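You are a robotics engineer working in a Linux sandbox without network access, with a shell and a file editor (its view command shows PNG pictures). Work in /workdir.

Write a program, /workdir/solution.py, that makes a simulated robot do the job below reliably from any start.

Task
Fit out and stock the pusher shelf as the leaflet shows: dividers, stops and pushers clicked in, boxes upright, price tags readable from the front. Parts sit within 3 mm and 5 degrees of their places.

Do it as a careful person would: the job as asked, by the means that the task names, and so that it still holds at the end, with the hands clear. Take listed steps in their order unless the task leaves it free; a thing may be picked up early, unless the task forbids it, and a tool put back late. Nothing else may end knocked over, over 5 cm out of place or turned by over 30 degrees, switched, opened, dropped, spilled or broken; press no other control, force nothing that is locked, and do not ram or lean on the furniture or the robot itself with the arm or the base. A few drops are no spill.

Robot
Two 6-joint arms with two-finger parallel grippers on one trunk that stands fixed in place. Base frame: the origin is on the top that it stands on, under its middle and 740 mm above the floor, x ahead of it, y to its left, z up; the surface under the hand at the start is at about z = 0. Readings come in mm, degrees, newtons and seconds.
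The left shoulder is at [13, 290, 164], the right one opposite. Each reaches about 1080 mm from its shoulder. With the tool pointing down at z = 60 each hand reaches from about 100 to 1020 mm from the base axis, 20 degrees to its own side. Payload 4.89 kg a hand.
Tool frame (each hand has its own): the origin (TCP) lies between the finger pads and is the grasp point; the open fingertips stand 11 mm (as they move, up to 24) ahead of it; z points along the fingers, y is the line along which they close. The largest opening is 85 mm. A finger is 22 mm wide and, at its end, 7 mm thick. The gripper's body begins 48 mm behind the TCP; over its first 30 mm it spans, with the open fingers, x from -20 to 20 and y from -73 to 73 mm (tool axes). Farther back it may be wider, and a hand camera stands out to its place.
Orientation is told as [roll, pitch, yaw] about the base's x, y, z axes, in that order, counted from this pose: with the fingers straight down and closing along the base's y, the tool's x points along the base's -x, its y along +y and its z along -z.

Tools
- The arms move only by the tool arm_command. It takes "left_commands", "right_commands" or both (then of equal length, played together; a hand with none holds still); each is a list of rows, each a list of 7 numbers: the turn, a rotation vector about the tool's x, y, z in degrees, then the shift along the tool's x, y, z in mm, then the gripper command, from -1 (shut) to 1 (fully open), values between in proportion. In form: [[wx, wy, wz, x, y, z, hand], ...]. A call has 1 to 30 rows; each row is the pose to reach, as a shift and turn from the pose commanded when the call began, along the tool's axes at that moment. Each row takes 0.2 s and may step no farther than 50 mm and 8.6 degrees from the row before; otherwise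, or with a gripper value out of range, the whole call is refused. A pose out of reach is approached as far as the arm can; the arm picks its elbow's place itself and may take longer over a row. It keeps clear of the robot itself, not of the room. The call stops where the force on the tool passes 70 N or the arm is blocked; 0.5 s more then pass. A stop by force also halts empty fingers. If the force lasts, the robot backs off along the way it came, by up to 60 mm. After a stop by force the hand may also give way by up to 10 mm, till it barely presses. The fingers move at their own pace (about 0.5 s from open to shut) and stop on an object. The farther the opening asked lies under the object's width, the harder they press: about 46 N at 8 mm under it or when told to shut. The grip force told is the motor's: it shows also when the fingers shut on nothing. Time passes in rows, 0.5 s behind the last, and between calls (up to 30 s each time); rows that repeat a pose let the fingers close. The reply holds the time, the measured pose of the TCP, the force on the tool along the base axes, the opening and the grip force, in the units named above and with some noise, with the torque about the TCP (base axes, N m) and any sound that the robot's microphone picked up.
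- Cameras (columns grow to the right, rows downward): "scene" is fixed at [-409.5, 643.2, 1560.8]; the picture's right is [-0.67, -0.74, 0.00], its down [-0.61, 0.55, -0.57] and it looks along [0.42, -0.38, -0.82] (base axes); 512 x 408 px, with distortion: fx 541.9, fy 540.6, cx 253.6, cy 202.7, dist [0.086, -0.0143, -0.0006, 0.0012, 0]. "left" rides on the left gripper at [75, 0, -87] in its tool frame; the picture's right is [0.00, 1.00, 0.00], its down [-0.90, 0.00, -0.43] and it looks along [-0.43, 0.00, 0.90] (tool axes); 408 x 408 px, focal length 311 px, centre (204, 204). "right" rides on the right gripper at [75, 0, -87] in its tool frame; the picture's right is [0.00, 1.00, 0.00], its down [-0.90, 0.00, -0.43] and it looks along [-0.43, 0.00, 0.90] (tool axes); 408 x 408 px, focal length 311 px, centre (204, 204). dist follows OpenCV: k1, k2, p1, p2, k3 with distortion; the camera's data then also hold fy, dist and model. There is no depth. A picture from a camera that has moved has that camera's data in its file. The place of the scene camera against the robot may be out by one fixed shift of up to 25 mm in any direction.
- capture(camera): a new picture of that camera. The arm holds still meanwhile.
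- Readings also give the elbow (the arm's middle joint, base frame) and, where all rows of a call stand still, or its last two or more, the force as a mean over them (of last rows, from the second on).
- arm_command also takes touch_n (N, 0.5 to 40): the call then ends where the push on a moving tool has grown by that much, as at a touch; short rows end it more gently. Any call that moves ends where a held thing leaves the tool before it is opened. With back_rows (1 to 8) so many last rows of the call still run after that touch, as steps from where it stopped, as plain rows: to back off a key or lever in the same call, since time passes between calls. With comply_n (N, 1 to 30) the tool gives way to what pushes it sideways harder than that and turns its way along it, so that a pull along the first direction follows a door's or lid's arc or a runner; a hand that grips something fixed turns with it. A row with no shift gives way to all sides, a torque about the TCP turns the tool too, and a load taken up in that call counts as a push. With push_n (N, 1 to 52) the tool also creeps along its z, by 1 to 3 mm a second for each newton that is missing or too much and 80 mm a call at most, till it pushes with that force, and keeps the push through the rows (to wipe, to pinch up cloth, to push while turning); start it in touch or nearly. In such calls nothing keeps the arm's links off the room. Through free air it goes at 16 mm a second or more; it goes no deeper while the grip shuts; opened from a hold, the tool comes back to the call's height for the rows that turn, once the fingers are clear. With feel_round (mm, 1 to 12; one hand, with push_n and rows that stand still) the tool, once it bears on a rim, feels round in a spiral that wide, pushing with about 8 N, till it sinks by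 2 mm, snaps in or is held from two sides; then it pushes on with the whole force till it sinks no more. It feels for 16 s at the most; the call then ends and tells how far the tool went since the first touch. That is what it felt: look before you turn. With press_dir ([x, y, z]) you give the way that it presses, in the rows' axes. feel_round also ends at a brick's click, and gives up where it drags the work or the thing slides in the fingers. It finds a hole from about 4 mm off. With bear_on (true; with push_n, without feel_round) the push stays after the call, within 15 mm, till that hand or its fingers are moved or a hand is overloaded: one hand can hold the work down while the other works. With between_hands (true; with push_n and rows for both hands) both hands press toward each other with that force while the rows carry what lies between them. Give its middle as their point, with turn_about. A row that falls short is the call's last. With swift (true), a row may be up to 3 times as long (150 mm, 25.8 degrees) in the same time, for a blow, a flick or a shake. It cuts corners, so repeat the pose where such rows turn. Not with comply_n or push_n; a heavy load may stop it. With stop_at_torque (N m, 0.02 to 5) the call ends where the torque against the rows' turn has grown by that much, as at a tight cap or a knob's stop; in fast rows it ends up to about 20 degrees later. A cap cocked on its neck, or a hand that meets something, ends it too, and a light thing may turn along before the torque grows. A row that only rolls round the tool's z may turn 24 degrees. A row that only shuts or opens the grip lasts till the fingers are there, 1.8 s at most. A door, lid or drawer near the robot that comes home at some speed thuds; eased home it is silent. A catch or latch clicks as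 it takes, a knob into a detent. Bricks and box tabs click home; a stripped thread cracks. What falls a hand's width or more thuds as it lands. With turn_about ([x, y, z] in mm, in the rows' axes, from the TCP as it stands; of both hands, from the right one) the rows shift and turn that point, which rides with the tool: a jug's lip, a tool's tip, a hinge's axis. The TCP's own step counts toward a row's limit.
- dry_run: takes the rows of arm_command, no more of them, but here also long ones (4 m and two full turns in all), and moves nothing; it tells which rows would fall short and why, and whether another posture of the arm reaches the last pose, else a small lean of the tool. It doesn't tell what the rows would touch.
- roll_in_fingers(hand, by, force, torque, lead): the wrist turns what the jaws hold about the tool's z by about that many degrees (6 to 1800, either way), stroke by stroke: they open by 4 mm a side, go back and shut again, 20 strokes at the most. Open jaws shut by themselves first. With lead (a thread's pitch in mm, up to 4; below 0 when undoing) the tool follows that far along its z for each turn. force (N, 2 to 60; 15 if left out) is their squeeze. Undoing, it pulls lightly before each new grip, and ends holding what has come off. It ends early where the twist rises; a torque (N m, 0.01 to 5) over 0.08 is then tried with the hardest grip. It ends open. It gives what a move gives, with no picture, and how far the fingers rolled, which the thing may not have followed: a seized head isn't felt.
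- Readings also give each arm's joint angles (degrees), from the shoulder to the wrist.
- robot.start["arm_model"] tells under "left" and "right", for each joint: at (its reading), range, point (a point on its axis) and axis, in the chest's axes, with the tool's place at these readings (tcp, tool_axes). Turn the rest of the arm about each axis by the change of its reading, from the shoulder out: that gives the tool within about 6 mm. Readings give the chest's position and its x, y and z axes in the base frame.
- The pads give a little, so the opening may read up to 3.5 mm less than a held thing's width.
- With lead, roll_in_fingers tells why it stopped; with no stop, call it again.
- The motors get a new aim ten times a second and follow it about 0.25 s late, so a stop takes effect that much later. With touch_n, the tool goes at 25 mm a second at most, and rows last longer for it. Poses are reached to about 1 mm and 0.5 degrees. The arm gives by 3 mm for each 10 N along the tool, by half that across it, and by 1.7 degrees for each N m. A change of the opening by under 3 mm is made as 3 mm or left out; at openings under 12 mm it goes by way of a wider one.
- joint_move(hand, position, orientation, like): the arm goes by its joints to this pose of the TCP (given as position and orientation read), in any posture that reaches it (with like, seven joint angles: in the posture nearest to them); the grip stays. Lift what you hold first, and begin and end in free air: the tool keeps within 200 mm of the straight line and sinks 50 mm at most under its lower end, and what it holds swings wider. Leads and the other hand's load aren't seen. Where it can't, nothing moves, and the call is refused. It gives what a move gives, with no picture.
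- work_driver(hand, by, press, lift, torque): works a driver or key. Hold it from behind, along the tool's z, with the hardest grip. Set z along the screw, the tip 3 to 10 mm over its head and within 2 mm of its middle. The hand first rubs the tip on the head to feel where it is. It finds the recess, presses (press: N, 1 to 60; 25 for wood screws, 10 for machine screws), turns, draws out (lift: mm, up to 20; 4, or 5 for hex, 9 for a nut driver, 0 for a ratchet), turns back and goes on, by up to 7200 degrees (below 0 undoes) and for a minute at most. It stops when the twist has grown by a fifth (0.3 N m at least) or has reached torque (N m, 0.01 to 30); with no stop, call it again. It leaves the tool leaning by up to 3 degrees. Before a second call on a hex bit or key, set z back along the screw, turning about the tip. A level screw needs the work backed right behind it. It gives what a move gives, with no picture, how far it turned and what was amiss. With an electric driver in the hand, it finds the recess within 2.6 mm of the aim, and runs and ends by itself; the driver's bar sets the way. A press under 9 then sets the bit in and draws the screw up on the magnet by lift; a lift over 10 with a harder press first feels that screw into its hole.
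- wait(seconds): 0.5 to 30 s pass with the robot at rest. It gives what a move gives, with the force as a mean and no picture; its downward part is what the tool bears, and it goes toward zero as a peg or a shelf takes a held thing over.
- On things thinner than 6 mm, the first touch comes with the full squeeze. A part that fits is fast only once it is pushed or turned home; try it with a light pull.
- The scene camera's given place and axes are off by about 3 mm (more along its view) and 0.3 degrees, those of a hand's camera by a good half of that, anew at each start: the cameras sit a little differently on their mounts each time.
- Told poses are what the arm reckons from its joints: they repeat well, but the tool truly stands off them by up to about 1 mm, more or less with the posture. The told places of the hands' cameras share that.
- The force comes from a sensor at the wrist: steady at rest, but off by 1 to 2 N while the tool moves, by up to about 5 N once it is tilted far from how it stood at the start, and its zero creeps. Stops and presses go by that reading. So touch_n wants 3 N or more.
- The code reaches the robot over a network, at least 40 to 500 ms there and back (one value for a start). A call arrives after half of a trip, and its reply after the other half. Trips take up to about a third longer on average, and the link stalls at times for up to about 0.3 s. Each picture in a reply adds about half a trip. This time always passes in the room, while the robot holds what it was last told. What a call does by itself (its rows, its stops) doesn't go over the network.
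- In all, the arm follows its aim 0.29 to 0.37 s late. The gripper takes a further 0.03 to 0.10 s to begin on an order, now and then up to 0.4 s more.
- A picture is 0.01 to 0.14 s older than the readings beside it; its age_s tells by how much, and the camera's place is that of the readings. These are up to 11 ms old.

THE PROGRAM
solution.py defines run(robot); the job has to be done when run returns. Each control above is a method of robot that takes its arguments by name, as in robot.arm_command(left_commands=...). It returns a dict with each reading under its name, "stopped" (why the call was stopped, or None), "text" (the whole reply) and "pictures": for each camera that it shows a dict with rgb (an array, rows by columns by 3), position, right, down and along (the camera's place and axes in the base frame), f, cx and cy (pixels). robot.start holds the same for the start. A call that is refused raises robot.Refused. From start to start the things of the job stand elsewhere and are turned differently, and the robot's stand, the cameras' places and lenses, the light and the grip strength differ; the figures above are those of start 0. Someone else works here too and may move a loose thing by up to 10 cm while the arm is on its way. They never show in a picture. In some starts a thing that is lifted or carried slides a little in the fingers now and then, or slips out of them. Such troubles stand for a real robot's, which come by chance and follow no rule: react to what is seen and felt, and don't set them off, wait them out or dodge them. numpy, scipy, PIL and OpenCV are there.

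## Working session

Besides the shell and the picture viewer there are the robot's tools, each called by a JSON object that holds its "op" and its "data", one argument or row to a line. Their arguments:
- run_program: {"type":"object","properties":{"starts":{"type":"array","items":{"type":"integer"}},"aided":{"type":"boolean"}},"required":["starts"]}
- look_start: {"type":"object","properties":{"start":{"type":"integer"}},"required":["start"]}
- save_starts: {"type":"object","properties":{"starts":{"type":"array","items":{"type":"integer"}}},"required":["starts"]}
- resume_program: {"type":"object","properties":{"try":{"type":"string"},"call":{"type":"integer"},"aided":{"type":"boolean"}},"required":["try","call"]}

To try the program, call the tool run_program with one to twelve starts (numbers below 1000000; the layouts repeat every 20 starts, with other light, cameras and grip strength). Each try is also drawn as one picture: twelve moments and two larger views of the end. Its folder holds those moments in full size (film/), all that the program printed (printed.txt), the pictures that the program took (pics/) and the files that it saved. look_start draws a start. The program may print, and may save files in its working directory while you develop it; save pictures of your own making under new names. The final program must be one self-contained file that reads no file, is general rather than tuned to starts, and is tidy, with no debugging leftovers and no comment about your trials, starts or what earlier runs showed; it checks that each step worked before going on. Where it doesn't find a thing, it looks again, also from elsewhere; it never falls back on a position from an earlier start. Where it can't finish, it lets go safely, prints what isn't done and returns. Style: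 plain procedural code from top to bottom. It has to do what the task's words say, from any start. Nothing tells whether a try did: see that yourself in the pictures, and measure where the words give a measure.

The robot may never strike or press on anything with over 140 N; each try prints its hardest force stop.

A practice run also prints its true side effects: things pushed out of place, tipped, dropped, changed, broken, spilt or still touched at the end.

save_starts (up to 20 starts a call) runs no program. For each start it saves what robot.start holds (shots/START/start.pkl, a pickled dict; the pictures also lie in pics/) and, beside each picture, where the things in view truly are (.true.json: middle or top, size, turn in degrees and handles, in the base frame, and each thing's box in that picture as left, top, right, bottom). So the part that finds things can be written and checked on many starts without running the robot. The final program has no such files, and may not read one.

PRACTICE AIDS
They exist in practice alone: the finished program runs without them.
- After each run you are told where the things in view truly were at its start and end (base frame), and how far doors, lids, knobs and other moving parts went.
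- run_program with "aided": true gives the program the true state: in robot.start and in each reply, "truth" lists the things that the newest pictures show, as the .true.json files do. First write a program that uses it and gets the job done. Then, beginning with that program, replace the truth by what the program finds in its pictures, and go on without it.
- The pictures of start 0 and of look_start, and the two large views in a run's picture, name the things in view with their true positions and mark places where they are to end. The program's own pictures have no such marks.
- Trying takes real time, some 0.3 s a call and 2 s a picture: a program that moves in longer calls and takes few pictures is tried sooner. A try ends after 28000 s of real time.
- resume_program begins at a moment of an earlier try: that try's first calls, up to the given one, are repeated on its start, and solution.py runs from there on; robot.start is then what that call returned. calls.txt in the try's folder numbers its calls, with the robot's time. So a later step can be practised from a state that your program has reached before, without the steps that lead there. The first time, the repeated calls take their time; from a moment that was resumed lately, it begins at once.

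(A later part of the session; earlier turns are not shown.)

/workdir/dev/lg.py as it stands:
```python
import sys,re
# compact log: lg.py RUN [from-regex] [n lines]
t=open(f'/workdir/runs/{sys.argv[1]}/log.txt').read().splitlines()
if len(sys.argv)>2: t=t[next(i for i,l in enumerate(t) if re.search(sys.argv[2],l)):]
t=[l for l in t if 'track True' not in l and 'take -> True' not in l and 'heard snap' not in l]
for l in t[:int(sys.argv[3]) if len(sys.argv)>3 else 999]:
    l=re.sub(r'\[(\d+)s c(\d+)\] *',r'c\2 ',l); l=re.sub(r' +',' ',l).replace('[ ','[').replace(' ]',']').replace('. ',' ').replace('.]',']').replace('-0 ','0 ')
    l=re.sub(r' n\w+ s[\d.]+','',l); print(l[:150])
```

```bash
cd /workdir; cat src/c_parts.py; cat src/f_plan.py
```

```text
# ---------------------------------------------------------------- the job's things
# A part's frame lies in the middle of its underside, with x toward the back of the shelf once it is in place.

UNKNOWN, TABLE, WHITE, BLACK, RED, ORANGE, GREEN, BLUE, MIXED = range(9)
COLOUR_NAMES = {WHITE: "white", BLACK: "black", RED: "red", ORANGE: "orange", GREEN: "green", BLUE: "blue"}


def resting(solids, down):
    """The pose in which a part rests on z = 0 with about this side down."""
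    planes = ConvexHull(np.vstack([body["corners"] for body in solids])).equations
    plane = planes[np.argmax(planes[:, :3] @ down)]
    return frame((0, 0, -plane[3]), Rotation.align_vectors([-UP], [plane[:3]])[0].as_rotvec(degrees=True))


def part(solids, downs, alike, twins, grips):
    """downs: the sides it can rest on. alike: half turns that keep its shape. twins: those that change nothing at all."""
    points = skin(solids, 1.5)
    probes, apart = [], np.full(len(points), np.inf)
    while len(probes) < 50:
        probes.append(points[apart.argmax()])
        apart = np.minimum(apart, norm(points - probes[-1], axis=1))
    middle = (points.min(0) + points.max(0)) / 2
    turns = {name: frame(middle) @ frame(turn=180 * axis) @ frame(-middle) for name, axis in zip("xyz", np.eye(3))}
    return {"solids": solids, "points": points, "probes": np.array(probes), "marks": outline_marks(solids, 3),
            "middle": middle, "rests": [resting(solids, down) for down in downs], "grips": grips,
            "alike": [np.eye(4)] + [turns[name] for name in alike], "twins": [np.eye(4)] + [turns[name] for name in twins]}


# A grip is the axis along which the fingers close, the width there, and the points that may lie on the pads' middle line.
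PARTS = {
    "divider": part([block((-80, 80), (-8, 8), (0, 7)), prism(blade(79.5, 7, 54, 13.5), 1, (-1.5, 1.5))],
                    [(0, 0, -1), (0, 1, 0.14)], "z", "z",
                    [(1, 3, [(x, 0, 44) for x in (0, -25, 25)]),
                     (2, 7, [(x, y, 3.5) for x in (-55, 55) for y in (-4.5, 4.5)])]),
    "stop": part([block((-8, 8), (-23, 23), (0, 7)), prism(blade(23, 7, 36, 6), 0, (-2.1, 2.1))],
                 [(0, 0, -1), (1, 0, 0.2), (0, 1, 0)], "z", "z",
                 [(0, 4.2, [(0, 0, 25)]), (1, 46, [(0, 0, 10), (0, 0, 15)])]),
    "pusher": part([block((-18, -14.5), (-21.7, 21.7), (6, 66)), block((-14.5, 18), (-19, 19), (6, 10)),
                    block((-18, 18), (11.7, 16.5), (0, 6)), block((-18, 18), (-16.5, -11.7), (0, 6)),
                    prism(ring((-2, 21.7), 12), 1, (-9, 9))],
                   [(0, 0, -1), (-1, 0, 0), (0.12, 1, 0), (0.12, -1, 0), (0.87, 0, 0.5)], "", "",
                   [(1, 18, [(-2, 0, 22), (2, 0, 22), (0, 0, 27)]), (0, 3.5, [(-16.25, 0, 55)]),
                    (1, 43.4, [(-16, 0, 50), (-16, 0, 25)]), (1, 38, [(6, 0, 8)])]),
    "tag": part([block((-15, 15), (-26, 26), (0, 16))], [(0, 0, -1), (1, 0, 0), (0, 1, 0)], "xyz", "",
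                [(0, 30, [(0, 0, 11)]), (1, 52, [(0, 0, 11)])]),
    "box": part([block((-15, 15), (-28, 28), (0, 90))], [(0, 0, -1), (1, 0, 0), (0, 1, 0)], "xyz", "z",
                [(1, 56, [(0, 0, 84), (0, 0, 80), (0, 0, 60)]), (0, 30, [(0, 0, 80), (0, 0, 60)])]),
}
PRINT_SIZE = {"tag": (22.5, 44.5), "box": (5.2, 50.2)}
STOCK = ([("box", colour, 2) for colour in (RED, BLUE, GREEN)] + [("tag", colour, 1) for colour in (RED, BLUE, GREEN)]
         + [("stop", ORANGE, 3), ("pusher", BLACK, 3), ("divider", WHITE, 4)])

# The shelf's frame lies in the middle of its top, with x toward its back.
SHELF_TOP, POCKET_DEPTH, LANES, LANE_WALLS = 28.0, 6.0, (72.0, 0.0, -72.0), (108.0, 36.0, -36.0, -108.0)
SHELF = [block((-114, 114), (-126, 126), (-SHELF_TOP, 0)), block((12, 35), (-148, 148), (-SHELF_TOP, -19))]
POCKETS = ([(26, wall, 80.4, 8.4) for wall in LANE_WALLS] + [(-46, lane, 8.4, 23.4) for lane in LANES]
           + [(-91, lane, 15.4, 26.4) for lane in LANES] + [(47, lane + side, 18.4, 2.9) for lane in LANES for side in (-14, 14)])
LEAFLET = [prism([(-97, 0), (97, 0), (38, 265)], 1, (-210, 210))]

# All that the program knows while it runs. What it hasn't found yet stands nowhere.
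NOWHERE = frame((5000, 0, 0))
world = {}


# ---------------------------------------------------------------- choosing a grasp

def tilt_of(tool):
    return np.degrees(np.arccos(np.clip(-tool[2, 2], -1, 1)))


def release_opening(grasp):
    return grasp["width"] + (3 if grasp["kind"] == "box" else 10)


def load_of(grasp):
    return apply(inv(grasp["grip"]), PARTS[grasp["kind"]]["probes"])


def over_shelf(points):
    return (abs(apply(inv(world["shelf"]), points)[..., :2]) < (110, 122)).all(-1).any()


@functools.cache
def grasps_of(kind):
    """Every way to hold a part. grip is the tool's pose in the part's frame."""
    shape, grasps = PARTS[kind], []
    for axis, width, anchors in shape["grips"]:
        closing, tip = np.eye(3)[axis], fingertip(width)[1]
        centre = anchors[0][axis]
        face = shape["points"][abs(shape["points"][:, axis] - centre - width / 2) < 0.2]
        hand = hand_shape(round(width + 2.5))["points"]
        hand = hand[hand[:, 2] > -85]
        for anchor, angle, depth in itertools.product(anchors, np.arange(0, 360, 7.5), (1, 2.5, 4.5, 7, 10, 15, 20)):
            along = frame(turn=angle * closing)[:3, (axis + 1) % 3]
            grip = frame(anchor + along * (depth - tip))
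            grip[:3, :3] = np.column_stack([np.cross(closing, along), closing, along])
            x, _, z = apply(inv(grip), face).T
            area = 2.25 * np.sum((abs(x) < 11) & (z < tip) & (z > tip - 36))
            if area < 25 or depth_in(shape["solids"], apply(grip, hand)).max() > -0.7:
                continue
            cost = 20 / np.sqrt(area) + norm((anchor - shape["middle"])[:2]) / 30
            grasps += [{"kind": kind, "grip": grip @ frame(turn=(0, 0, roll)), "width": width, "cost": cost} for roll in (0, 180)]
    return grasps


def rough_grasps(thing):
    """Ways to shut the fingers on a thing however it lies, though it may turn between them."""
    grasps = []
    for yaw, tilt in itertools.product(range(0, 360, 15), (0, 30, -30, 55, -55)):
        turn = frame(turn=(0, 0, yaw)) @ frame(turn=(0, tilt, 0)) @ TOOL_DOWN
        x, y, z = apply(inv(turn), points_of(thing)[::3]).T
        for aside, depth in itertools.product(np.ptp(x) * np.array([0, -0.3, 0.3]), (7, 14, 25, 40)):
            off = abs(x - x.mean() - aside)
            tip = z[off < 11].min() + depth
            spanned, beyond = y[(off < 11) & (z < tip)], y[(off < 17) & (z < tip + 6)]
            width = np.ptp(spanned)
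            if 2 < width < 70:
                tool = turn @ frame((x.mean() + aside, spanned.min() + width / 2, tip - fingertip(width)[1]))
                cost = (np.ptp(beyond) - width) / 4 + abs(aside) / 20 + 10 / depth
                grasps.append({"kind": thing["kind"], "grip": inv(thing["pose"]) @ tool, "width": width, "cost": cost, "rough": True})
    return grasps


def pick_cost(plan):
    """The cost of taking the thing so, or None where there is no room. Notes the opening to come with."""
    hand, tool, width, maps = plan["hand"], plan["tool"], plan["grasp"]["width"], plan["maps"]
    shut = margin_of(hand_points(tool, width), maps)
    options = []
    for spare in (12, 7) if shut and arm_joints(hand, tool) is not None else ():
        points = hand_points(tool, width + spare)
        margin = min(shut, margin_of(points, maps))
        if margin and margin_of(points, plan["own"]):
            options.append((4 / margin + 6 / spare - 0.78, width + spare))
    cost, plan["opening"] = min(options, default=(None, None))
    room = body_room(hand, tool, maps, plan["rest"]) if options else -1
    return cost + max(0, 45 - room) / 8 + max(0, 27 - room) / 3 if room >= LEAST_ROOM else None


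def lean_cost(grasp, goal):
    tilt = tilt_of(goal @ grasp["grip"])
    most, scale = (40, 30) if over_shelf(goal[:3, 3]) else (66, 50)
    return (tilt / scale) ** 2 if tilt <= most else np.inf


def best_goal(hand, grasp, goals, maps, rest):
    """The cheapest of the (cost, pose) goals at which the hand has room to set the part down and let go."""
    best = (np.inf, None)
    for cost, goal in goals:
        tool = goal @ grasp["grip"]
        cost += lean_cost(grasp, goal)
        if cost >= best[0]:
            continue
        margin = min(margin_of(hand_points(tool, opening), maps) for opening in (grasp["width"], release_opening(grasp)))
        cost += 4 / margin - 0.28 if margin else np.inf
        room = body_room(hand, tool, maps, rest) if cost < best[0] else -1
        if room >= 35 and cost + max(0, 60 - room) / 10 < best[0]:
            best = (cost + max(0, 60 - room) / 10, goal)
    return best


def goal_cost(plan):
    hand, grasp, maps, rest = plan["hand"], plan["grasp"], plan["maps"], plan["rest"]
    cost, plan["goal"] = best_goal(hand, grasp, plan["goals"], maps, rest)
    if cost < np.inf and way_out(hand, plan["goal"] @ grasp["grip"], release_opening(grasp), maps, load_of(grasp), rest):
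        return cost - plan["least"]
    return None


def way_cost(plan):
    plan["way"] = way_out(plan["hand"], plan["tool"], plan["opening"], plan["maps"], load_of(plan["grasp"]), plan["rest"])
    return plan["way"] and len(plan["way"]) - 1


def lies_under_another(thing):
    others = [points_of(other) for other in loose_things() if other is not thing]
    top = cv2.erode(widened(heights(np.vstack(others + [np.zeros((1, 3))])), 2), np.ones((9, 9), np.uint8))
    return not margin_of(points_of(thing) + 6 * UP, [top])


def count_alike(hand, tool, tries):
    """How many of the (hand, pose, angle) tries were made from this place, turned from it by less than their angle."""
    return sum(hand == tried and norm(tool[:3, 3] - pose[:3, 3]) < 15 and gap(tool, pose)[1] < angle for tried, pose, angle in tries)


def plans_for(things, to, goals_of, rough=False):
    """Ways to take one of the things to the shelf, the table or the other hand, the cheapest first."""
    queue, order = [], itertools.count()
    stages = (pick_cost, handover_cost if to == "hand" else goal_cost, way_cost)
    for thing in things if rough else itertools.filterfalse(lies_under_another, things):
        maps, own = relief(thing), [widened(heights(points_of(thing)), 1)]
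        grasps = rough_grasps(thing) if rough else grasps_of(thing["kind"])
        for hand in HANDS:
            goals, rest = goals_of(thing, hand), idle_arm(other_of(hand))
            attitudes = {goal[2, :3].round(2).tobytes(): (cost, goal) for cost, goal in goals[::-1]} if to != "hand" else {}
            for grasp in grasps:
                tool = thing["pose"] @ grasp["grip"]
                if tilt_of(tool) > 66:
                    continue
                least = min((cost + lean_cost(grasp, goal) for cost, goal in attitudes.values()), default=0)
                cost = grasp["cost"] + (tilt_of(tool) / 35) ** 2 + 2.5 * (SIDE[hand] * tool[1, 3] < 0) + least
                cost += 2 * count_alike(hand, tool, world["tried"])
                if goals and cost < np.inf:
                    queue.append((cost, next(order), 0, {"thing": thing, "hand": hand, "grasp": grasp, "tool": tool, "to": to, "own": own,
                                                         "goals": goals, "least": least, "maps": maps, "rest": rest}))
    heapq.heapify(queue)
    while queue:
        cost, number, stage, plan = heapq.heappop(queue)
        if count_alike(plan["hand"], plan["tool"], world["refused"] + world["failed"]):
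            continue
        if stage == len(stages):
            yield {**plan, "cost": cost}
        elif (more := stages[stage](plan)) is not None:
            heapq.heappush(queue, (cost + more, number, stage + 1, plan))


def shelf_goals(kind, place):
    return [(0, world["shelf"] @ frame(place) @ twin) for twin in PARTS[kind]["twins"]]


def free_spots(maps, near, avoid=None):
    """The four best (cost, spot) on the table: free all round, away from its edges and the arms' bases, near the given point."""
    free = cv2.distanceTransform(np.uint8(maps[0] < 2), cv2.DIST_L2, 3)
    spots = np.array(list(itertools.product(range(120, 560, 10), range(-600, 610, 10))))
    inland = cv2.distanceTransform(world["table"], cv2.DIST_L2, 3)[tuple(((spots - GRID_CORNER) / GRID_STEP).astype(int).T)] * GRID_STEP
    from_base = norm(spots[:, None] - ARM_BASE[:2] * [(1, 1), (1, -1)], axis=2)
    costs = (150 / np.clip(free[tuple((spots - RELIEF_CORNER).T)], 1, 110) + np.maximum(0, 300 - from_base.min(1)) / 25
             + norm(spots - near, axis=1) / 300 + np.maximum(0, 170 - norm(spots, axis=1)) / 15 + np.maximum(0, 140 - inland) ** 2 / 1500)
    if avoid is not None:
        costs += np.maximum(0, 180 - norm(spots - avoid[:2], axis=1)) / 10
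    best = []
    for _ in range(4):
        best.append((costs.min(), spots[costs.argmin()]))
        costs[norm(spots - best[-1][1], axis=1) < 70] = np.inf
    return best


def table_goals(thing, hand, attitude="any", avoid=None):
    """Poses on the freest spots of the table: "upright" ones, those "as it lies", or "any" way of lying with the upright ones first."""
    shape, maps, goals = PARTS[thing["kind"]], relief(thing), []
    rests = {(rest @ turn)[2, :3].round(2).tobytes(): rest @ turn for rest in shape["rests"] for turn in shape["alike"]}.values()
    if attitude == "as it lies":
        rests = [raised(thing["pose"], -points_of(thing)[:, 2].min())]
    for (cost, spot), rest, yaw in itertools.product(free_spots(maps, (330, SIDE[hand] * 300), avoid), rests, range(0, 360, 30)):
        if rest[2, 2] > 0.9 or attitude != "upright":
            goal = frame((*spot, 0), (0, 0, yaw)) @ frame(-apply(rest, shape["middle"]) * (1, 1, 0)) @ rest
            if margin_of(apply(goal, shape["points"][::5]) + 1.6 * UP, maps) >= 14:
                goals.append((cost + 6 * (1 - rest[2, 2]) + abs(np.sin(np.radians(yaw / 2))) * (thing["kind"] == "pusher"), goal))
    return sorted(goals, key=lambda goal: goal[0])


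def hanging_goals(held, hand):
    """Poses on the freest spots of the table with the fingers straight down, however the held part then lies."""
    height = max(load_of(held)[:, 2].max(), fingertip(0)[1] + 3)
    return [(cost, frame((*spot, height), (0, 0, yaw)) @ TOOL_DOWN @ inv(held["grip"]))
            for cost, spot in free_spots(relief(), (330, SIDE[hand] * 300)) for yaw in range(0, 360, 45)]


def best_goals(hand, goals_of):
    """Up to five unlike goals for the part in the hand, the best first."""
    held = world["held"][hand]
    goals = goals_of(held, hand)
    for _ in range(5):
        goal = best_goal(hand, held, goals, relief(), idle_arm(other_of(hand)))[1]
        if goal is None:
            return
        yield goal
        goals = [entry for entry in goals if max(np.divide(gap(entry[1], goal), (50, 45))) > 1]


# ---------------------------------------------------------------- passing a part from hand to hand

def second_grasps(hand, kind, place):
    """The best (cost, grasp) with which this hand could set such a part into its place."""
    maps, rest, goals, found = relief(), idle_arm(other_of(hand)), shelf_goals(kind, place), []
    for cost, _, grasp in sorted((grasp["cost"] + lean_cost(grasp, goals[0][1]), number, grasp) for number, grasp in enumerate(grasps_of(kind))):
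        if cost < np.inf and len(found) < 40 and (more := best_goal(hand, grasp, goals, maps, rest)[0]) < np.inf:
            found.append((grasp["cost"] + more, grasp))
    return sorted(found, key=lambda entry: entry[0])


def swept_points(grasp):
    """Points in the part's frame that a hand passes as it comes to this grasp or leaves it."""
    return np.vstack([hand_points(grasp["grip"] @ frame((0, 0, -back)), grasp["width"] + spare)[::2]
                      for back, spare in ((0, 0), (0, 14), (15, 14), (35, 14))])


def meeting_pose(giver, first, second, maps):
    """A pose over a free spot in which both arms can hold the part with these grasps, or None."""
    taker, ways = other_of(giver), (first["grip"][:3, 2], second["grip"][:3, 2])
    level = Rotation.align_vectors([-UP, (0, -SIDE[giver], 0)], unit(np.array([ways[0] + ways[1], ways[0] - ways[1]])))[0]
    level = frame(turn=level.as_rotvec(degrees=True)) @ frame(-PARTS[first["kind"]]["middle"])
    for (_, spot), height, yaw in itertools.product(free_spots(maps, (330, 0)), (180, 250), (0, 30, -30, 60, -60)):
        pose = frame((*spot, height), (0, 0, yaw)) @ level
        if all(margin_of(hand_points(tool, OPEN), maps) >= 14 and body_room(hand, tool, maps, idle_arm(other_of(hand), pose @ other["grip"])) >= 35
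               for hand, own, other in ((giver, first, second), (taker, second, first))
               for tool in (pose @ own["grip"], pose @ own["grip"] @ frame((0, 0, -STANDOFF)))):
            return pose
    return None


def handover_cost(plan):
    """The cost of passing the part on from this grasp, or None. Notes the other hand's grasp and where the hands meet."""
    first, options = plan["grasp"], []
    tree = cKDTree(swept_points(first))
    for cost, second in plan["goals"]:
        if first["grip"][:3, 2] @ second["grip"][:3, 2] < 0.5:
            room = tree.query(swept_points(second), distance_upper_bound=10)[0].min()
            if room > 4:
                options.append((cost + 20 / min(room, 10) - 2, second))
    for cost, second in sorted(options, key=lambda option: option[0])[:6]:
        plan["second"], plan["goal"] = second, meeting_pose(plan["hand"], first, second, plan["maps"])
        if plan["goal"] is not None:
            return cost
    return None


def choices(loose, place):
    """Lists of plans that bring one of the loose parts nearer to its place, from the most direct to the last resort.

    Whatever lies astray on the shelf is dealt with first.
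    """
    kind, colour = loose[0]["kind"], loose[0]["colour"]
    strays = [thing for thing in loose_things() if over_shelf(points_of(thing)) and (thing["kind"], thing["colour"]) != (kind, colour)]
    as_it_lies = functools.partial(table_goals, attitude="as it lies")
    yield plans_for(strays, "table", table_goals)
    yield plans_for(strays, "table", as_it_lies, rough=True)
    loose = [thing for thing in loose if over_shelf(points_of(thing))] or loose
    upright = [thing for thing in loose if thing["pose"][2, 2] > 0.9]
    fresh = [thing for thing in loose if not thing.get("set down")]
    lying = [thing for thing in loose if thing["pose"][2, 2] <= 0.9]
    yield plans_for(upright, "shelf", lambda thing, hand: shelf_goals(kind, place))
    yield plans_for([thing for thing in upright if not thing.get("set down")] + lying, "table", functools.partial(table_goals, attitude="upright"))
    yield plans_for(lying, "hand", lambda thing, hand: second_grasps(other_of(hand), kind, place))
    yield plans_for(fresh, "table", table_goals)
    for thing in loose:
        tree = cKDTree(points_of(thing)[::5])
        apart = [(tree.query(points_of(other)[::5])[0].min(), other) for other in loose_things() if other is not thing]
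        near = [other for distance, other in sorted(apart, key=lambda entry: entry[0]) if distance < (40 if other.get("set down") else 110)]
        for other in [box for hand in HANDS for box in under_shoulder(hand, np.arange(-80, 45, 8))] + near:
            yield plans_for([other], "table", functools.partial(table_goals, avoid=middle_of(thing)))
    yield plans_for(loose, "table", lambda thing, hand: table_goals(thing, hand, avoid=middle_of(thing)))
    yield plans_for(loose, "table", as_it_lies, rough=True)
```

```bash
cd /workdir; cat > dev/t40.py <<'E'
import re,glob,os,sys
rows=[]
for d in sorted(glob.glob('runs/*')):
    if not os.path.exists(d+'/moves.txt') or not os.path.exists(d+'/log.txt'): continue
    mv=open(d+'/moves.txt').read().split('\n')
    log=open(d+'/log.txt').read().split('\n')
    for l in log:
        m=re.match(r'\[\d+s c(\d+)\]\s+take (\w+)>(\w+) (\w+) box .* w(\d+) open(\d+) tilt (\d+)->.* tip\[(.*)\] way',l)
        if not m or 'ROUGH' in l: continue
        c=int(m[1]); w=int(m[5])
        for k in range(c,min(c+10,len(mv))):
            if "'touch_n': 7" in mv[k]:
                n=mv[k+1]
                mm=re.match(r'(\d+) \S+ \w+ 1 \[(.*?)\] .* o (\S+) (\S+) (\S+) ?(.*)',n)
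                if mm:
                    asked=(float(mm[2].split(',')[-1])+1)*42.5
                    rows.append((d[5:],k+2,m[4],w,int(m[6]),int(m[7]),m[8].split()[-1],round(asked,1),float(mm[3]),float(mm[4]),mm[5],mm[6][:60]))
                break
print(len(rows))
import numpy as np
for w in (30,56):
    R=[r for r in rows if r[3]==w and abs(r[7]-(w-2.5))<0.4]
    o=np.array([r[8] for r in R]); f=np.array([r[9] for r in R])
    print(w,len(R),np.percentile(o,[0,5,25,50,75,95,100]),np.percentile(f,[0,5,25,50,75,95,100]))
    for r in R:
        if r[8]<w-1.5 or r[10]!='None' or r[11] or r[9]>12: print('  ',r)
E
python3 dev/t40.py; grep -l crack runs/*/log.txt
```

```text
273
30 136 [29.3 29.4 29.6 29.6 29.7 29.7 30. ] [ 4.7    6.05   7.3    8.5   10.3   13.075 14.7  ]
   ('015_start1', 324, 'blue', 30, 42, 0, '55.5', 27.6, 29.6, 13.6, 'None', '')
   ('015_start16', 840, 'blue', 30, 42, 0, '55.5', 27.6, 29.6, 12.9, 'None', '')
   ('015_start16', 863, 'red', 30, 42, 0, '55.5', 27.6, 29.6, 12.3, 'None', '')
   ('015_start16', 886, 'green', 30, 42, 0, '55.5', 27.6, 29.6, 12.5, 'None', '')
   ('015_start19', 409, 'green', 30, 42, 0, '55.5', 27.6, 29.6, 12.5, 'None', '')
   ('015_start3', 342, 'blue', 30, 42, 0, '55.5', 27.6, 29.6, 13.7, 'None', '')
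   ('015_start3', 410, 'green', 30, 42, 0, '55.5', 27.6, 29.6, 14.2, 'None', '')
   ('021_start19', 363, 'green', 30, 42, 0, '55.5', 27.6, 29.6, 12.4, 'None', '')
   ('021_start5', 443, 'blue', 30, 42, 0, '55.5', 27.6, 29.6, 12.2, 'None', '')
   ('021_start5', 485, 'green', 30, 42, 0, '57.5', 27.6, 29.6, 12.1, 'None', '')
   ('024_start16', 1246, 'green', 30, 42, 0, '55.5', 27.6, 29.6, 12.9, 'None', '')
   ('025_start44', 325, 'red', 30, 42, 0, '55.5', 27.6, 29.6, 13.9, 'None', '')
   ('025_start44', 366, 'blue', 30, 42, 0, '55.5', 27.6, 29.6, 14.0, 'None', '')
   ('026_start52', 460, 'green', 30, 42, 0, '55.5', 27.6, 29.7, 14.7, 'None', '')
   ('026_start62', 335, 'red', 30, 42, 0, '55.5', 27.6, 29.3, 13.8, 'None', '')
   ('026_start62', 355, 'green', 30, 42, 0, '55.5', 27.6, 29.7, 12.7, 'None', '')
   ('026_start62', 376, 'blue', 30, 42, 0, '55.5', 27.6, 29.3, 12.2, 'None', '')
56 136 [53.2   54.3   55.175 55.4   55.6   55.725 56.   ] [ 0.     2.8    6.     7.5    8.5   11.125 12.5  ]
   ('015_start13', 419, 'blue', 56, 68, 0, '55.5', 53.5, 53.6, 0.0, 'None', 'stopped in row 1 (right hand): the held thing left the tool;')
   ('015_start13', 478, 'blue', 56, 68, 23, '55.8', 53.5, 53.6, 1.1, 'None', '')
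   ('015_start13', 544, 'blue', 56, 68, 23, '73.5', 53.5, 53.6, 1.9, 'None', '')
   ('015_start13', 613, 'blue', 56, 68, 0, '55.5', 53.5, 53.2, 0.1, 'None', '')
   ('015_start3', 432, 'blue', 56, 68, 15, '59.', 53.5, 55.4, 12.5, 'None', '')
   ('015_start3', 479, 'green', 56, 68, 0, '79.', 53.5, 55.4, 12.4, 'None', '')
   ('024_start12', 561, 'green', 56, 63, 21, '61.8', 53.5, 54.0, 0.1, 'None', '')
   ('024_start12', 579, 'green', 56, 63, 21, '61.8', 53.5, 54.0, 0.0, 'None', '')
   ('025_start49', 508, 'green', 56, 68, 0, '55.5', 53.5, 54.4, 3.1, 'None', '')
   ('026_start60', 371, 'green', 56, 68, 0, '55.5', 53.5, 53.6, 0.1, 'crack', 'stopped in row 1 (right hand): the held thing left the tool;')
runs/016_start13/log.txt
runs/016_start3/log.txt
runs/017_start3/log.txt
runs/026_start60/log.txt
```

```bash
cd /workdir; python3 dev/lg.py 026_start45 | cut -c1-200 | head -150; grep -n "70 N\|force" runs/026_start45/moves.txt | cut -c1-400 | head
```

```text
c77 survey 19 [4, 7, 6] [323.35 2.69 28] 0.01 [322.7 2.7 28]
c77 FILL divider white (26, -108.0, -6.0) real 259
c79 take left>shelf white divider (221.1,199.6,27.0) yaw -118.8 tilt 0 w3 open15 tilt 0->0 tip[0 0 24] way1 cost 0.8
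c93 lower 1.2 [0.0, -0.3, 0.1]
c94 click True [-0.2 0.8 -0.2] [0.1 -0.2 0] [-6.7, 12.3, 48.6]
c96 FILL divider white (26, -36.0, -6.0) real 343
c99 take left>shelf white divider (330.3,261.1,27.0) yaw 81.8 tilt 0 w3 open15 tilt 0->0 tip[0 0 24] way1 cost 0.8
c113 lower 3.0 [-0.8, 0.0, -0.8]
c114 click True [-1.2 -0.4 -0.4] [-0.2 0.2 0.1] [-13.3, 7.9, 49.6]
c116 FILL divider white (26, 36.0, -6.0) real 415
c118 take left>shelf white divider (402.9,251.0,27.0) yaw 102.4 tilt 0 w3 open15 tilt 0->0 tip[0 0 24] way1 cost 0.8
c133 lower 1.3 [0.1, -0.6, 1.0]
c134 click True [0.5 0.6 0.2] [0.1 -0.1 -0.1] [-10.7, 5.1, 47.4]
c136 FILL divider white (26, 108.0, -6.0) real 512
c138 take left>shelf white divider (134.5,203.3,27.0) yaw -96.3 tilt 0 w3 open15 tilt 8->8 tip[-2.6 0 24.2] way1 cost 0.9
c152 lower 1.1 [-0.5, -0.4, 0.7]
c153 click True [0.1 0.6 -0.3] [-0.1 0.2 0] [-10.4, 3.9, 47.3]
c155 FILL tag red (-91, 72.0, -6.0) real 576
c157 take left>shelf red tag (178.4,-385.8,8.0) yaw -101.4 tilt 0 w30 open42 tilt 8->8 tip[0 -0.1 10] way1 cost 6.2
c161 take -> False 85.2 0.1
c173 take left>table red tag (179.2,-386.1,8.0) yaw -101.4 tilt 0 w30 open42 tilt 23->23 tip[0 -0.4 10.1] way1 cost 9.3
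c182 put_on_table [370 260 0]
c187 lower 0.2 [-0.4, 0.1, 0.5]
c191 take left>shelf red tag (370.0,260.0,8.0) yaw 180.0 tilt 0 w52 open64 tilt 0->0 tip[0 0 8.5] way1 cost 1.4
c206 lower 5.2 [-1.9, 0.5, 0.1]
 stopped: stopped in row 10 (left hand): it sank and bears again, or is held from two sides; the commanded pose is now the measured one
c208 click False [-1.3 -0.7 0.2] [0.1 0.1 -0.4] [1.0, 0.7, 7.6]
c212 sits True red tag 1 [-0.5 -0.9 0] [0 0 -0.6] 
c212 FILL tag blue (-91, 0.0, -6.0) real 731
c218 take right>shelf blue tag (193.1,-167.1,8.0) yaw -9.0 tilt 0 w30 open42 tilt 0->0 tip[0 0 8.5] way1 cost 1.5
c232 lower 0.4 [0.0, 1.2, 1.0]
c236 sits True blue tag 1 [-0.3 -0.4 0] [0 0 0.7] 
c236 FILL tag green (-91, -72.0, -6.0) real 784
c239 take right>shelf green tag (90.4,-234.7,8.0) yaw -19.9 tilt 0 w30 open42 tilt 15->15 tip[0 -0.3 10] way1 cost 2.6
c253 lower 0.4 [-1.3, 0.3, 0.0]
c257 sits True green tag 1 [-0.6 -0.2 0] [0 0 -0.4] 
c257 FILL stop orange (-46, 72.0, -6.0) real 845
c261 take left>shelf orange stop (375.9,383.2,18.0) yaw 65.7 tilt 0 w4 open16 tilt 0->0 tip[0 0 10] way1 cost 1.1
c275 lower 1.4 [-0.4, -0.3, 0.6]
c276 click True [-0.5 -0.7 0.2] [-0.1 0.1 -0.1] [-14.2, 6.2, 48.1]
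c278 FILL stop orange (-46, 0.0, -6.0) real 912
c336 take left>table black pusher (223.5,356.0,18.0) yaw -75.3 tilt 90 w38 open50 tilt 23->23 tip[-3.2 0 11.8] way1 cost 10.1
c345 put_on_table [413 260 18]
c350 lower 2.7 [-0.1, 0.4, 1.3]
c410 take left>table black pusher (316.5,383.2,33.0) yaw -2.4 tilt 0 w18 open30 tilt 8->8 tip[1.4 0 17.5] way1 cost 3.5
c419 put_on_table [520 270 0]
c424 lower 0.1 [-0.9, 0.4, 3.0]
c484 take left>table orange stop (283.8,453.6,5.6) yaw 0.3 tilt 101 w46 open58 tilt 11->11 tip[2.5 0 10] way1 cost 11.0
c493 put_on_table [342 430 9]
c498 lower 0.1 [0.6, 1.0, 0.4]
c502 take left>hand orange stop (360.0,430.0,5.6) yaw -0.0 tilt 101 w46 open58 tilt 4->49 tip[4.5 0 10.6] way1 cost 2.8
c518 has_slid 4.2 [0.1 0 -4.2] [0 -3.6 -0] 21 0.81 True 2 
c526 hand_over True
c531 lower 1.0 [-0.3, -0.4, 0.0]
c532 click True [-0.5 0.1 -2.9] [-0.3 0 0.2] [-9.1, -10.5, 48.2]
c534 FILL stop orange (-46, -72.0, -6.0) real 1557
c536 take right>hand orange stop (220.3,448.7,5.6) yaw 97.7 tilt 101 w46 open58 tilt 26->64 tip[0.8 0 10.6] way2 cost 9.3
c545 take -> False 58.0 0.0
c567 take left>table orange stop (220.5,448.5,5.6) yaw 97.6 tilt 101 w37 open49 tilt 30->30 tip[-3.7 -2.4 18.1] way1 ROUGH cost 11.3
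 stopped: stopped in row 1 (left hand): the force on the tool passed its limit at 70 N (the readings are from after the stop); the commanded pose is n
c578 take -> False 49.6 0.1
c601 take left>table orange stop (219.8,448.9,5.6) yaw 97.8 tilt 101 w37 open49 tilt 30->30 tip[-3.7 -2.4 18.1] way1 ROUGH cost 11.3
c602 search None 1 0s ['orange stop (221.3,463.2,5.6) yaw 91.6 tilt 101 ']
c602 track False orange stop (219.8,448.9,5.6) yaw 97.8 tilt 101 3
c602 take -> False 85.2 0.1
c628 take left>table orange stop (221.3,463.2,5.6) yaw 91.6 tilt 101 w36 open48 tilt 30->30 tip[-3.8 14.4 17.3] way1 ROUGH cost 11.8
c636 put_on_table [360 412 9]
c641 lower 5.7 [0.7, 0.9, 0.9]
c643 find_lost [('stop', 5)]
c655 search 4 4 2s ['orange stop (359.0,445.3,5.6) yaw 91.5 tilt 101 ']
c657 take left>hand orange stop (359.0,445.3,5.6) yaw 91.5 tilt 101 w46 open58 tilt 4->52 tip[4.3 0 11.2] way1 cost 2.7
c673 has_slid 0 [0 0 0] [0 0 -0] 0 0.0 False 5 
c681 hand_over True
c686 lower 4.1 [-0.6, -2.9, 1.1]
 stopped: stopped in row 10 (right hand): it sank and bears again, or is held from two sides; the commanded pose is now the measured one
c687 click True [0.4 -2.2 -0.2] [-0.1 0.1 0.1] [0.4, 0.6, 0.5]
c689 FILL box red (-27, 72.0, 0) real 1971
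c692 take right>shelf red box (325.4,-286.3,45.0) yaw 178.4 tilt 0 w30 open42 tilt 0->0 tip[0 0 55.5] way1 cost 0.7
c706 lower 0.5 [-0.1, -0.2, -0.6]
c710 sits True red box 1 [0.3 -0.5 0] [0 0 0] 
c710 FILL box green (-27, -72.0, 0) real 2024
c712 take right>shelf green box (366.9,-195.5,45.0) yaw 172.3 tilt 0 w30 open42 tilt 0->0 tip[0 0 57.5] way1 cost 0.7
c726 lower 0.1 [0.4, 0.3, -0.2]
c730 sits True green box 1 [0 1.2 0] [0 0 0.2] 
c730 FILL box blue (-27, 0.0, 0) real 2071
c732 take right>shelf blue box (285.7,-431.3,45.0) yaw 113.9 tilt 0 w30 open42 tilt 0->0 tip[0 0 55.5] way1 cost 0.7
c746 lower 0.0 [0.3, 0.1, -0.2]
c750 sits True blue box 1 [1.1 -1.1 0] [0 0 0.3] 
c750 FILL box red (6, 72.0, 0) real 2120
c752 take right>shelf red box (407.6,-279.1,45.0) yaw 14.7 tilt 0 w56 open68 tilt 0->0 tip[0 0 55.5] way1 cost 1.5
c766 lower 0.3 [0.1, 0.0, -0.1]
c770 sits True red box 1 [-0.3 -0.1 0] [0 0 -0] 
c770 FILL box green (6, -72.0, 0) real 2181
c772 take right>shelf green box (300.7,-208.6,45.0) yaw 26.7 tilt 0 w56 open68 tilt 0->0 tip[0 0 55.5] way1 cost 1.5
c786 lower 0.2 [0.0, 0.4, -0.4]
c790 sits True green box 1 [-1.2 0.7 0] [0 0 0.3] 
c790 FILL box blue (6, 0.0, 0) real 2245
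c793 take right>shelf blue box (436.6,-409.8,45.0) yaw -178.6 tilt 0 w56 open68 tilt 0->0 tip[0 0 81.5] way1 cost 3.2
c809 lower 0.2 [0.4, 0.2, -0.2]
c813 sits True blue box 1 [0.4 -0.9 0] [0 0 -0.2] 
c824 sits True red tag 3 [-0.5 -0.2 0] [0 0 -0.3] 
c824 sits True blue tag 3 [-0.5 -0.3 0] [0 0 -0] 
c824 sits True green tag 3 [-0.7 -0.4 0] [0 0 0.1] 
c824 sits True red box 3 [0.6 -0.7 0] [0 0 -0.5] 
c824 sits True green box 3 [0.2 0.8 0] [0 0 0.2] 
c824 sits True blue box 3 [1.3 -1.3 0] [0 0 0.3] 
c824 sits True red box 3 [-0.1 0.1 0] [0 0 -0.1] 
c824 sits True green box 3 [-0.9 0.4 0] [0 0 0.4] 
c824 sits True blue box 3 [0.5 -0.8 0] [0 0 -0.1] 
c824 FILL pusher black (47, 72.0, -6.0) real 2383
c828 take left>shelf black pusher (479.3,390.1,33.0) yaw -15.7 tilt 0 w18 open30 tilt 8->8 tip[1.4 0 17.5] way1 cost 2.1
c842 lower 1.3 [0.3, 0.3, 0.6]
c843 click True [-0.6 -0.4 -0.3] [-0.1 0.4 0.3] [-10.4, 3.6, 46.5]
c845 FILL pusher black (47, 0.0, -6.0) real 2459
c847 take left>shelf black pusher (520.0,270.0,33.0) yaw 0.0 tilt 0 w18 open30 tilt 8->8 tip[1.9 0 21] way1 cost 2.3
c861 lower 1.7 [0.7, -0.6, 1.0]
c862 click True [-0.4 -0.5 -0.1] [-0.2 0.5 0] [-10.2, 8.3, 47.6]
c864 FILL pusher black (47, -72.0, -6.0) real 2515
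c868 take right>table black pusher (380.0,260.0,18.0) yaw -0.0 tilt 90 w18 open30 tilt 30->60 tip[-6.1 0 23.5] way1 cost 7.3
c877 put_on_table [340 -300 0]
c882 lower 0.9 [0.0, 1.1, 0.5]
c886 take right>shelf black pusher (340.0,-300.0,33.0) yaw 0.0 tilt 0 w18 open30 tilt 8->8 tip[1.9 0 21] way1 cost 2.3
c900 lower 1.2 [-0.1, -0.4, -0.5]
c901 click True [0 -0.7 -0.1] [-0.2 0.5 -0] [-10.6, -9.7, 47.2]
c912 sits True red tag 3 [-0.6 -0.2 0] [0 0 0.1] 
c912 sits True blue tag 3 [-0.5 -0.3 0] [0 0 0.4] 
c912 sits True green tag 3 [-0.8 -0.4 0] [0 0 0.1] 
c912 sits True red box 3 [0.6 -0.7 0] [0 0 -0.4] 
c912 sits True green box 3 [0.3 0.8 0] [0 0 0.3] 
c912 sits True blue box 3 [1.3 -1.2 0] [0 0 0.3] 
c912 sits True red box 3 [-0.1 0.1 0] [0 0 -0.1] 
c912 sits True green box 3 [-0.9 0.6 0] [0 0 0.4] 
c912 sits True blue box 3 [0.5 -0.9 0] [0 0 -0.1] 
c914 END real 2665 cpu 272
93:93 157.4 left 5 [0.05, -0.05, 0.01, -0.2, -0.17, 10.9, -1.0] {'touch_n': 4} -> [350.0, -105.4, 71.5] [0.1, 0.5, 180.0] F [0.0, -0.3, 0.1] T [-0.01, -0.05, 0.03] o 2.8 40.2 None stopped in row 5 (left hand): the force on the tool changed by as much as was asked; the commanded pose now lies on the row's line, as far along as the tool got
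113:113 195.0 left 5 [-0.05, 0.0, 0.06, 0.42, -0.13, 10.65, -1.0] {'touch_n': 4} -> [349.8, -33.5, 73.7] [-0.1, -0.4, 0.1] F [-0.8, 0.0, -0.8] T [-0.02, -0.07, 0.01] o 2.8 40.3 None stopped in row 5 (left hand): the force on the tool changed by as much as was asked; the commanded pose now lies on the row's line, as far along as the tool got
133:133 233.9 left 5 [-0.05, -0.0, -0.09, -0.17, -0.06, 10.35, -1.0] {'touch_n': 4} -> [349.5, 38.6, 71.8] [0.0, 0.1, 179.9] F [0.1, -0.6, 1.0] T [-0.05, -0.02, 0.06] o 2.8 40.4 None stopped in row 5 (left hand): the force on the tool changed by as much as was asked; the commanded pose now lies on the row's line, as far along as the tool got
152:152 265.4 left 5 [0.1, 0.05, 0.01, -1.31, 0.32, 10.52, -1.0] {'touch_n': 4} -> [349.2, 110.6, 71.4] [0.2, 7.5, -180.0] F [-0.5, -0.4, 0.7] T [0.0, -0.01, 0.02] o 2.8 40.4 None stopped in row 5 (left hand): the force on the tool changed by as much as was asked; the commanded pose now lies on the row's line, as far along as the tool got
187:187 316.9 left 5 [0.04, -0.05, 0.01, -4.14, 0.26, 9.98, -0.53] {'touch_n': 4} -> [370.7, 251.0, 32.5] [0.1, 22.7, -90.0] F [-0.4, 0.1, 0.5] T [-0.03, -0.05, 0.0] o 30.0 38.5 None stopped in row 5 (left hand): the force on the tool changed by as much as was asked; the commanded pose now lies on the row's line, as far along as the tool got
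206:206 349.0 left 5 [0.0, -0.0, -0.14, -0.21, 0.22, 10.4, -0.01] {'touch_n': 4} -> [233.4, 74.9, 56.5] [-0.1, -0.1, 179.9] F [-1.9, 0.5, 0.1] T [-0.04, -0.02, 0.06] o 52.0 38.7 None stopped in row 4 (left hand): the force on the tool changed by as much as was asked; the commanded pose now lies on the row's line, as far along as the tool got
232:232 396.4 right 5 [0.05, -0.05, -0.07, 0.25, -0.09, 10.8, -0.53] {'touch_n': 4} -> [232.0, 2.9, 55.0] [0.1, -0.2, -90.1] F [0.0, 1.2, 1.0] T [-0.16, -0.03, -0.02] o 30.0 40.3 None stopped in row 5 (right hand): the force on the tool changed by as much as was asked; the commanded pose now lies on the row's line, as far along as the tool got
253:253 429.7 right 5 [-0.01, 0.05, 0.03, -2.97, 0.11, 10.49, -0.53] {'touch_n': 4} -> [231.9, -63.2, 55.3] [0.0, 15.4, 90.1] F [-1.3, 0.3, 0.0] T [-0.06, -0.12, 0.05] o 30.0 39.0 None stopped in row 5 (right hand): the force on the tool changed by as much as was asked; the commanded pose now lies on the row's line, as far along as the tool got
275:275 465.9 left 5 [0.0, -0.05, -0.09, 0.04, 0.09, 10.45, -1.0] {'touch_n': 4} -> [277.3, 74.6, 56.9] [0.0, 0.1, -90.2] F [-0.4, -0.3, 0.6] T [-0.05, 0.04, 0.02] o 4.0 41.4 None stopped in row 5 (left hand): the force on the tool changed by as much as was asked; the commanded pose now lies on the row's line, as far along as the tool got
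350:350 547.2 left 5 [-0.04, -0.0, -0.03, -4.11, -0.09, 9.88, -0.34] {'touch_n': 4} -> [411.4, 260.2, 38.8] [-0.1, 22.6, -0.1] F [-0.1, 0.4, 1.3] T [-0.07, -0.04, 0.02] o 38.0 39.7 None stopped in row 5 (left hand): the force on the tool changed by as much as was asked; the commanded pose now lies on the row's line, as far along as the tool got
```

```bash
cd /workdir; sed -n 566,580p runs/026_start45/moves.txt | cut -c1-420; echo; sed -n 536,546p runs/026_start45/moves.txt | cut -c1-330; echo; sed -n 157,162p runs/026_start45/moves.txt | cut -c1-330
```

```text
566 dry_run every row is in reach
567 828.6 left 15 [11.63, 28.56, -43.82, 14.3, 279.45, 462.13, 1.0] {} -> [233.6, 449.3, 183.7] [-0.4, 30.2, 0.0] F [0.0, 0.4, 0.2] T [-0.1, -0.07, 0.02] o 85.2 0.1 None 
568 capture 
569 830.7 left 4 [-0.21, -0.1, 0.01, -58.82, 0.54, 99.97, 1.0] {} -> [234.2, 450.3, 68.1] [0.3, 30.1, 0.3] F [0.4, 0.7, 1.2] T [-0.12, -0.08, 0.04] o 85.2 0.0 None 
570 capture 
571 832.4 left 1 [-0.0, 0.0, 0.0, 0.0, 0.0, 0.0, 0.16] {} -> [234.2, 450.3, 68.2] [0.4, 30.0, 0.3] F [0.6, 0.9, 1.2] T [-0.14, -0.05, 0.05] o 49.2 0.0 None 
572 833.4 left 1 [0.23, -0.03, 0.08, -0.05, -0.04, 0.14, 0.16] {} -> [235.3, 450.2, 68.4] [-0.2, 30.0, 0.0] F [0.6, 0.8, 0.7] T [-0.13, -0.03, 0.04] o 49.2 0.0 None 
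573 835.9 left 4 [-0.07, -0.0, -0.05, -19.09, 0.01, 33.97, 0.16] {'touch_n': 7} -> [234.4, 450.4, 29.3] [-0.2, 30.1, 0.0] F [0.4, 0.7, 0.8] T [-0.13, -0.08, 0.03] o 49.2 0.0 None 
574 837.1 left 1 [0.0, -0.0, 0.0, 0.0, 0.0, 0.0, -1.0] {} -> [235.7, 449.2, 35.0] [0.0, 30.1, 0.1] F [1.4, 2.0, 4.8] T [-0.08, 0.05, 0.04] o 12.0 1.2 None stopped in row 1 (left hand): the force on the tool passed its limit at 70 N (the readings are from after the stop); the commanded pose is now the measured one
575 839.0 left 1 [-0.0, 0.0, 0.0, -0.0, 0.0, 0.0, 0.16] {} -> [235.7, 448.9, 35.4] [0.0, 30.1, 0.1] F [0.6, 1.1, 0.2] T [-0.16, 0.02, 0.06] o 49.6 0.0 None 
576 840.4 left 3 [0.01, -0.1, -0.02, 17.56, 1.06, -27.7, 0.16] {} -> [233.0, 450.2, 66.0] [0.0, 30.0, 0.1] F [0.5, 1.1, 0.0] T [-0.17, 0.01, 0.03] o 49.6 0.1 None 
577 842.2 left 5 [-0.07, 0.0, 0.12, 57.39, -0.47, -102.23, 0.16] {} -> [235.0, 450.1, 183.2] [-0.3, 30.0, -0.1] F [0.5, 0.8, -0.1] T [-0.16, 0.02, 0.03] o 49.6 0.1 None 
578 843.4 left 1 [-0.0, 0.0, -0.0, -0.0, -0.0, 0.0, 0.16] {} -> [235.1, 450.1, 183.1] [-0.3, 30.1, -0.1] F [0.6, 0.8, 0.0] T [-0.14, 0.01, 0.01] o 49.6 0.1 None 
579 dry_run every row is in reach
580 852.3 left 15 [-11.99, -28.39, 43.95, 393.41, -208.44, -306.77, 0.16] {} -> [47.8, 243.6, 646.2] [-0.1, 0.0, -44.9] F [0.6, 0.1, -0.7] T [-0.04, 0.08, 0.01] o 49.6 0.1 None 

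536 789.3 right 9 [-1.9, -26.06, -7.82, -379.34, 48.3, 0.4, 1.0] {} -> [229.8, 382.4, 180.4] [0.4, -25.4, 97.4] F [0.3, 0.1, -0.3] T [0.05, -0.07, 0.02] o 84.8 0.1 None 
537 capture 
538 791.5 right 5 [0.14, -0.3, -0.13, 7.17, 1.38, 130.22, 1.0] {} -> [221.2, 432.9, 60.4] [-0.1, -26.2, 97.8] F [0.3, 0.6, 0.3] T [-0.05, -0.06, 0.03] o 84.8 0.0 None 
539 capture 
540 793.1 right 1 [0.0, 0.0, 0.0, 0.0, 0.0, 0.0, 0.36] {} -> [221.9, 433.0, 60.2] [0.0, -26.2, 97.8] F [0.7, -0.2, -0.3] T [0.07, -0.01, 0.05] o 58.0 0.0 None 
541 794.1 right 1 [0.03, 0.15, 0.12, 0.9, -0.11, -0.41, 0.36] {} -> [221.8, 431.8, 60.3] [0.0, -26.2, 97.8] F [0.3, 0.2, -0.4] T [0.04, -0.05, 0.02] o 58.0 0.1 None 
542 795.8 right 4 [0.04, 0.1, 0.07, 15.14, -0.05, 30.8, 0.36] {'touch_n': 7} -> [221.7, 432.0, 43.6] [0.0, -26.2, 97.8] F [0.4, 0.5, 0.0] T [-0.02, -0.06, 0.04] o 58.0 0.2 None 
543 796.8 right 3 [0.07, 0.2, 0.15, -7.07, -0.18, -15.06, 0.36] {} -> [221.7, 432.0, 43.7] [0.0, -26.2, 97.8] F [0.3, 0.8, 0.0] T [-0.07, -0.07, 0.04] o 58.0 0.0 None 
544 798.9 right 6 [0.05, 0.2, 0.11, -15.62, -1.9, -145.28, 0.36] {} -> [230.2, 382.6, 181.0] [0.1, -25.7, 97.7] F [0.4, 0.4, -0.6] T [0.02, -0.04, 0.01] o 58.0 0.2 None 
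545 800.0 right 1 [-0.0, 0.0, 0.0, 0.0, 0.0, 0.0, 0.36] {} -> [230.1, 382.8, 180.9] [0.1, -25.7, 97.7] F [0.3, 0.3, -0.6] T [0.04, -0.05, 0.0] o 58.0 0.0 None 
546 dry_run right hand would fall short: row 14, 15 (row 14: the arm would meet the robot's body; short by 6.0 mm and 0.0 degrees; no clear posture reaches the last pose from here; it does with the tool turned by

157 276.8 left 12 [0.11, -14.86, 11.44, -165.42, 496.68, -24.18, 1.0] {} -> [181.9, -386.6, 187.3] [-0.5, -7.3, 168.7] F [-0.4, 0.0, 0.0] T [-0.03, -0.06, -0.01] o 85.2 0.0 None 
158 capture 
159 278.6 left 4 [-0.24, -0.1, 0.06, 14.79, 0.39, 114.68, 1.0] {} -> [182.6, -386.3, 84.2] [0.1, -7.4, 168.6] F [-0.4, 0.5, 0.8] T [-0.09, -0.07, 0.0] o 85.2 0.1 None 
160 280.2 left 4 [0.1, -0.1, 0.02, -14.27, 0.39, -103.36, 1.0] {} -> [181.9, -386.2, 189.1] [-0.1, -7.8, 168.7] F [-0.5, 0.0, -0.3] T [-0.01, -0.08, -0.01] o 85.2 0.1 None 
161 281.3 left 1 [0.0, 0.0, 0.0, 0.0, 0.0, -0.0, 1.0] {} -> [182.0, -386.3, 188.8] [-0.1, -7.8, 168.7] F [-0.4, 0.0, -0.2] T [-0.02, -0.07, -0.01] o 85.2 0.1 None 
162 dry_run left hand would fall short: row 20, 21, 22, 23 (row 20: the arm would meet the other arm; short by 11.0 mm and 0.0 degrees; no clear posture reaches the last pose from here; it does with the tool turn
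```

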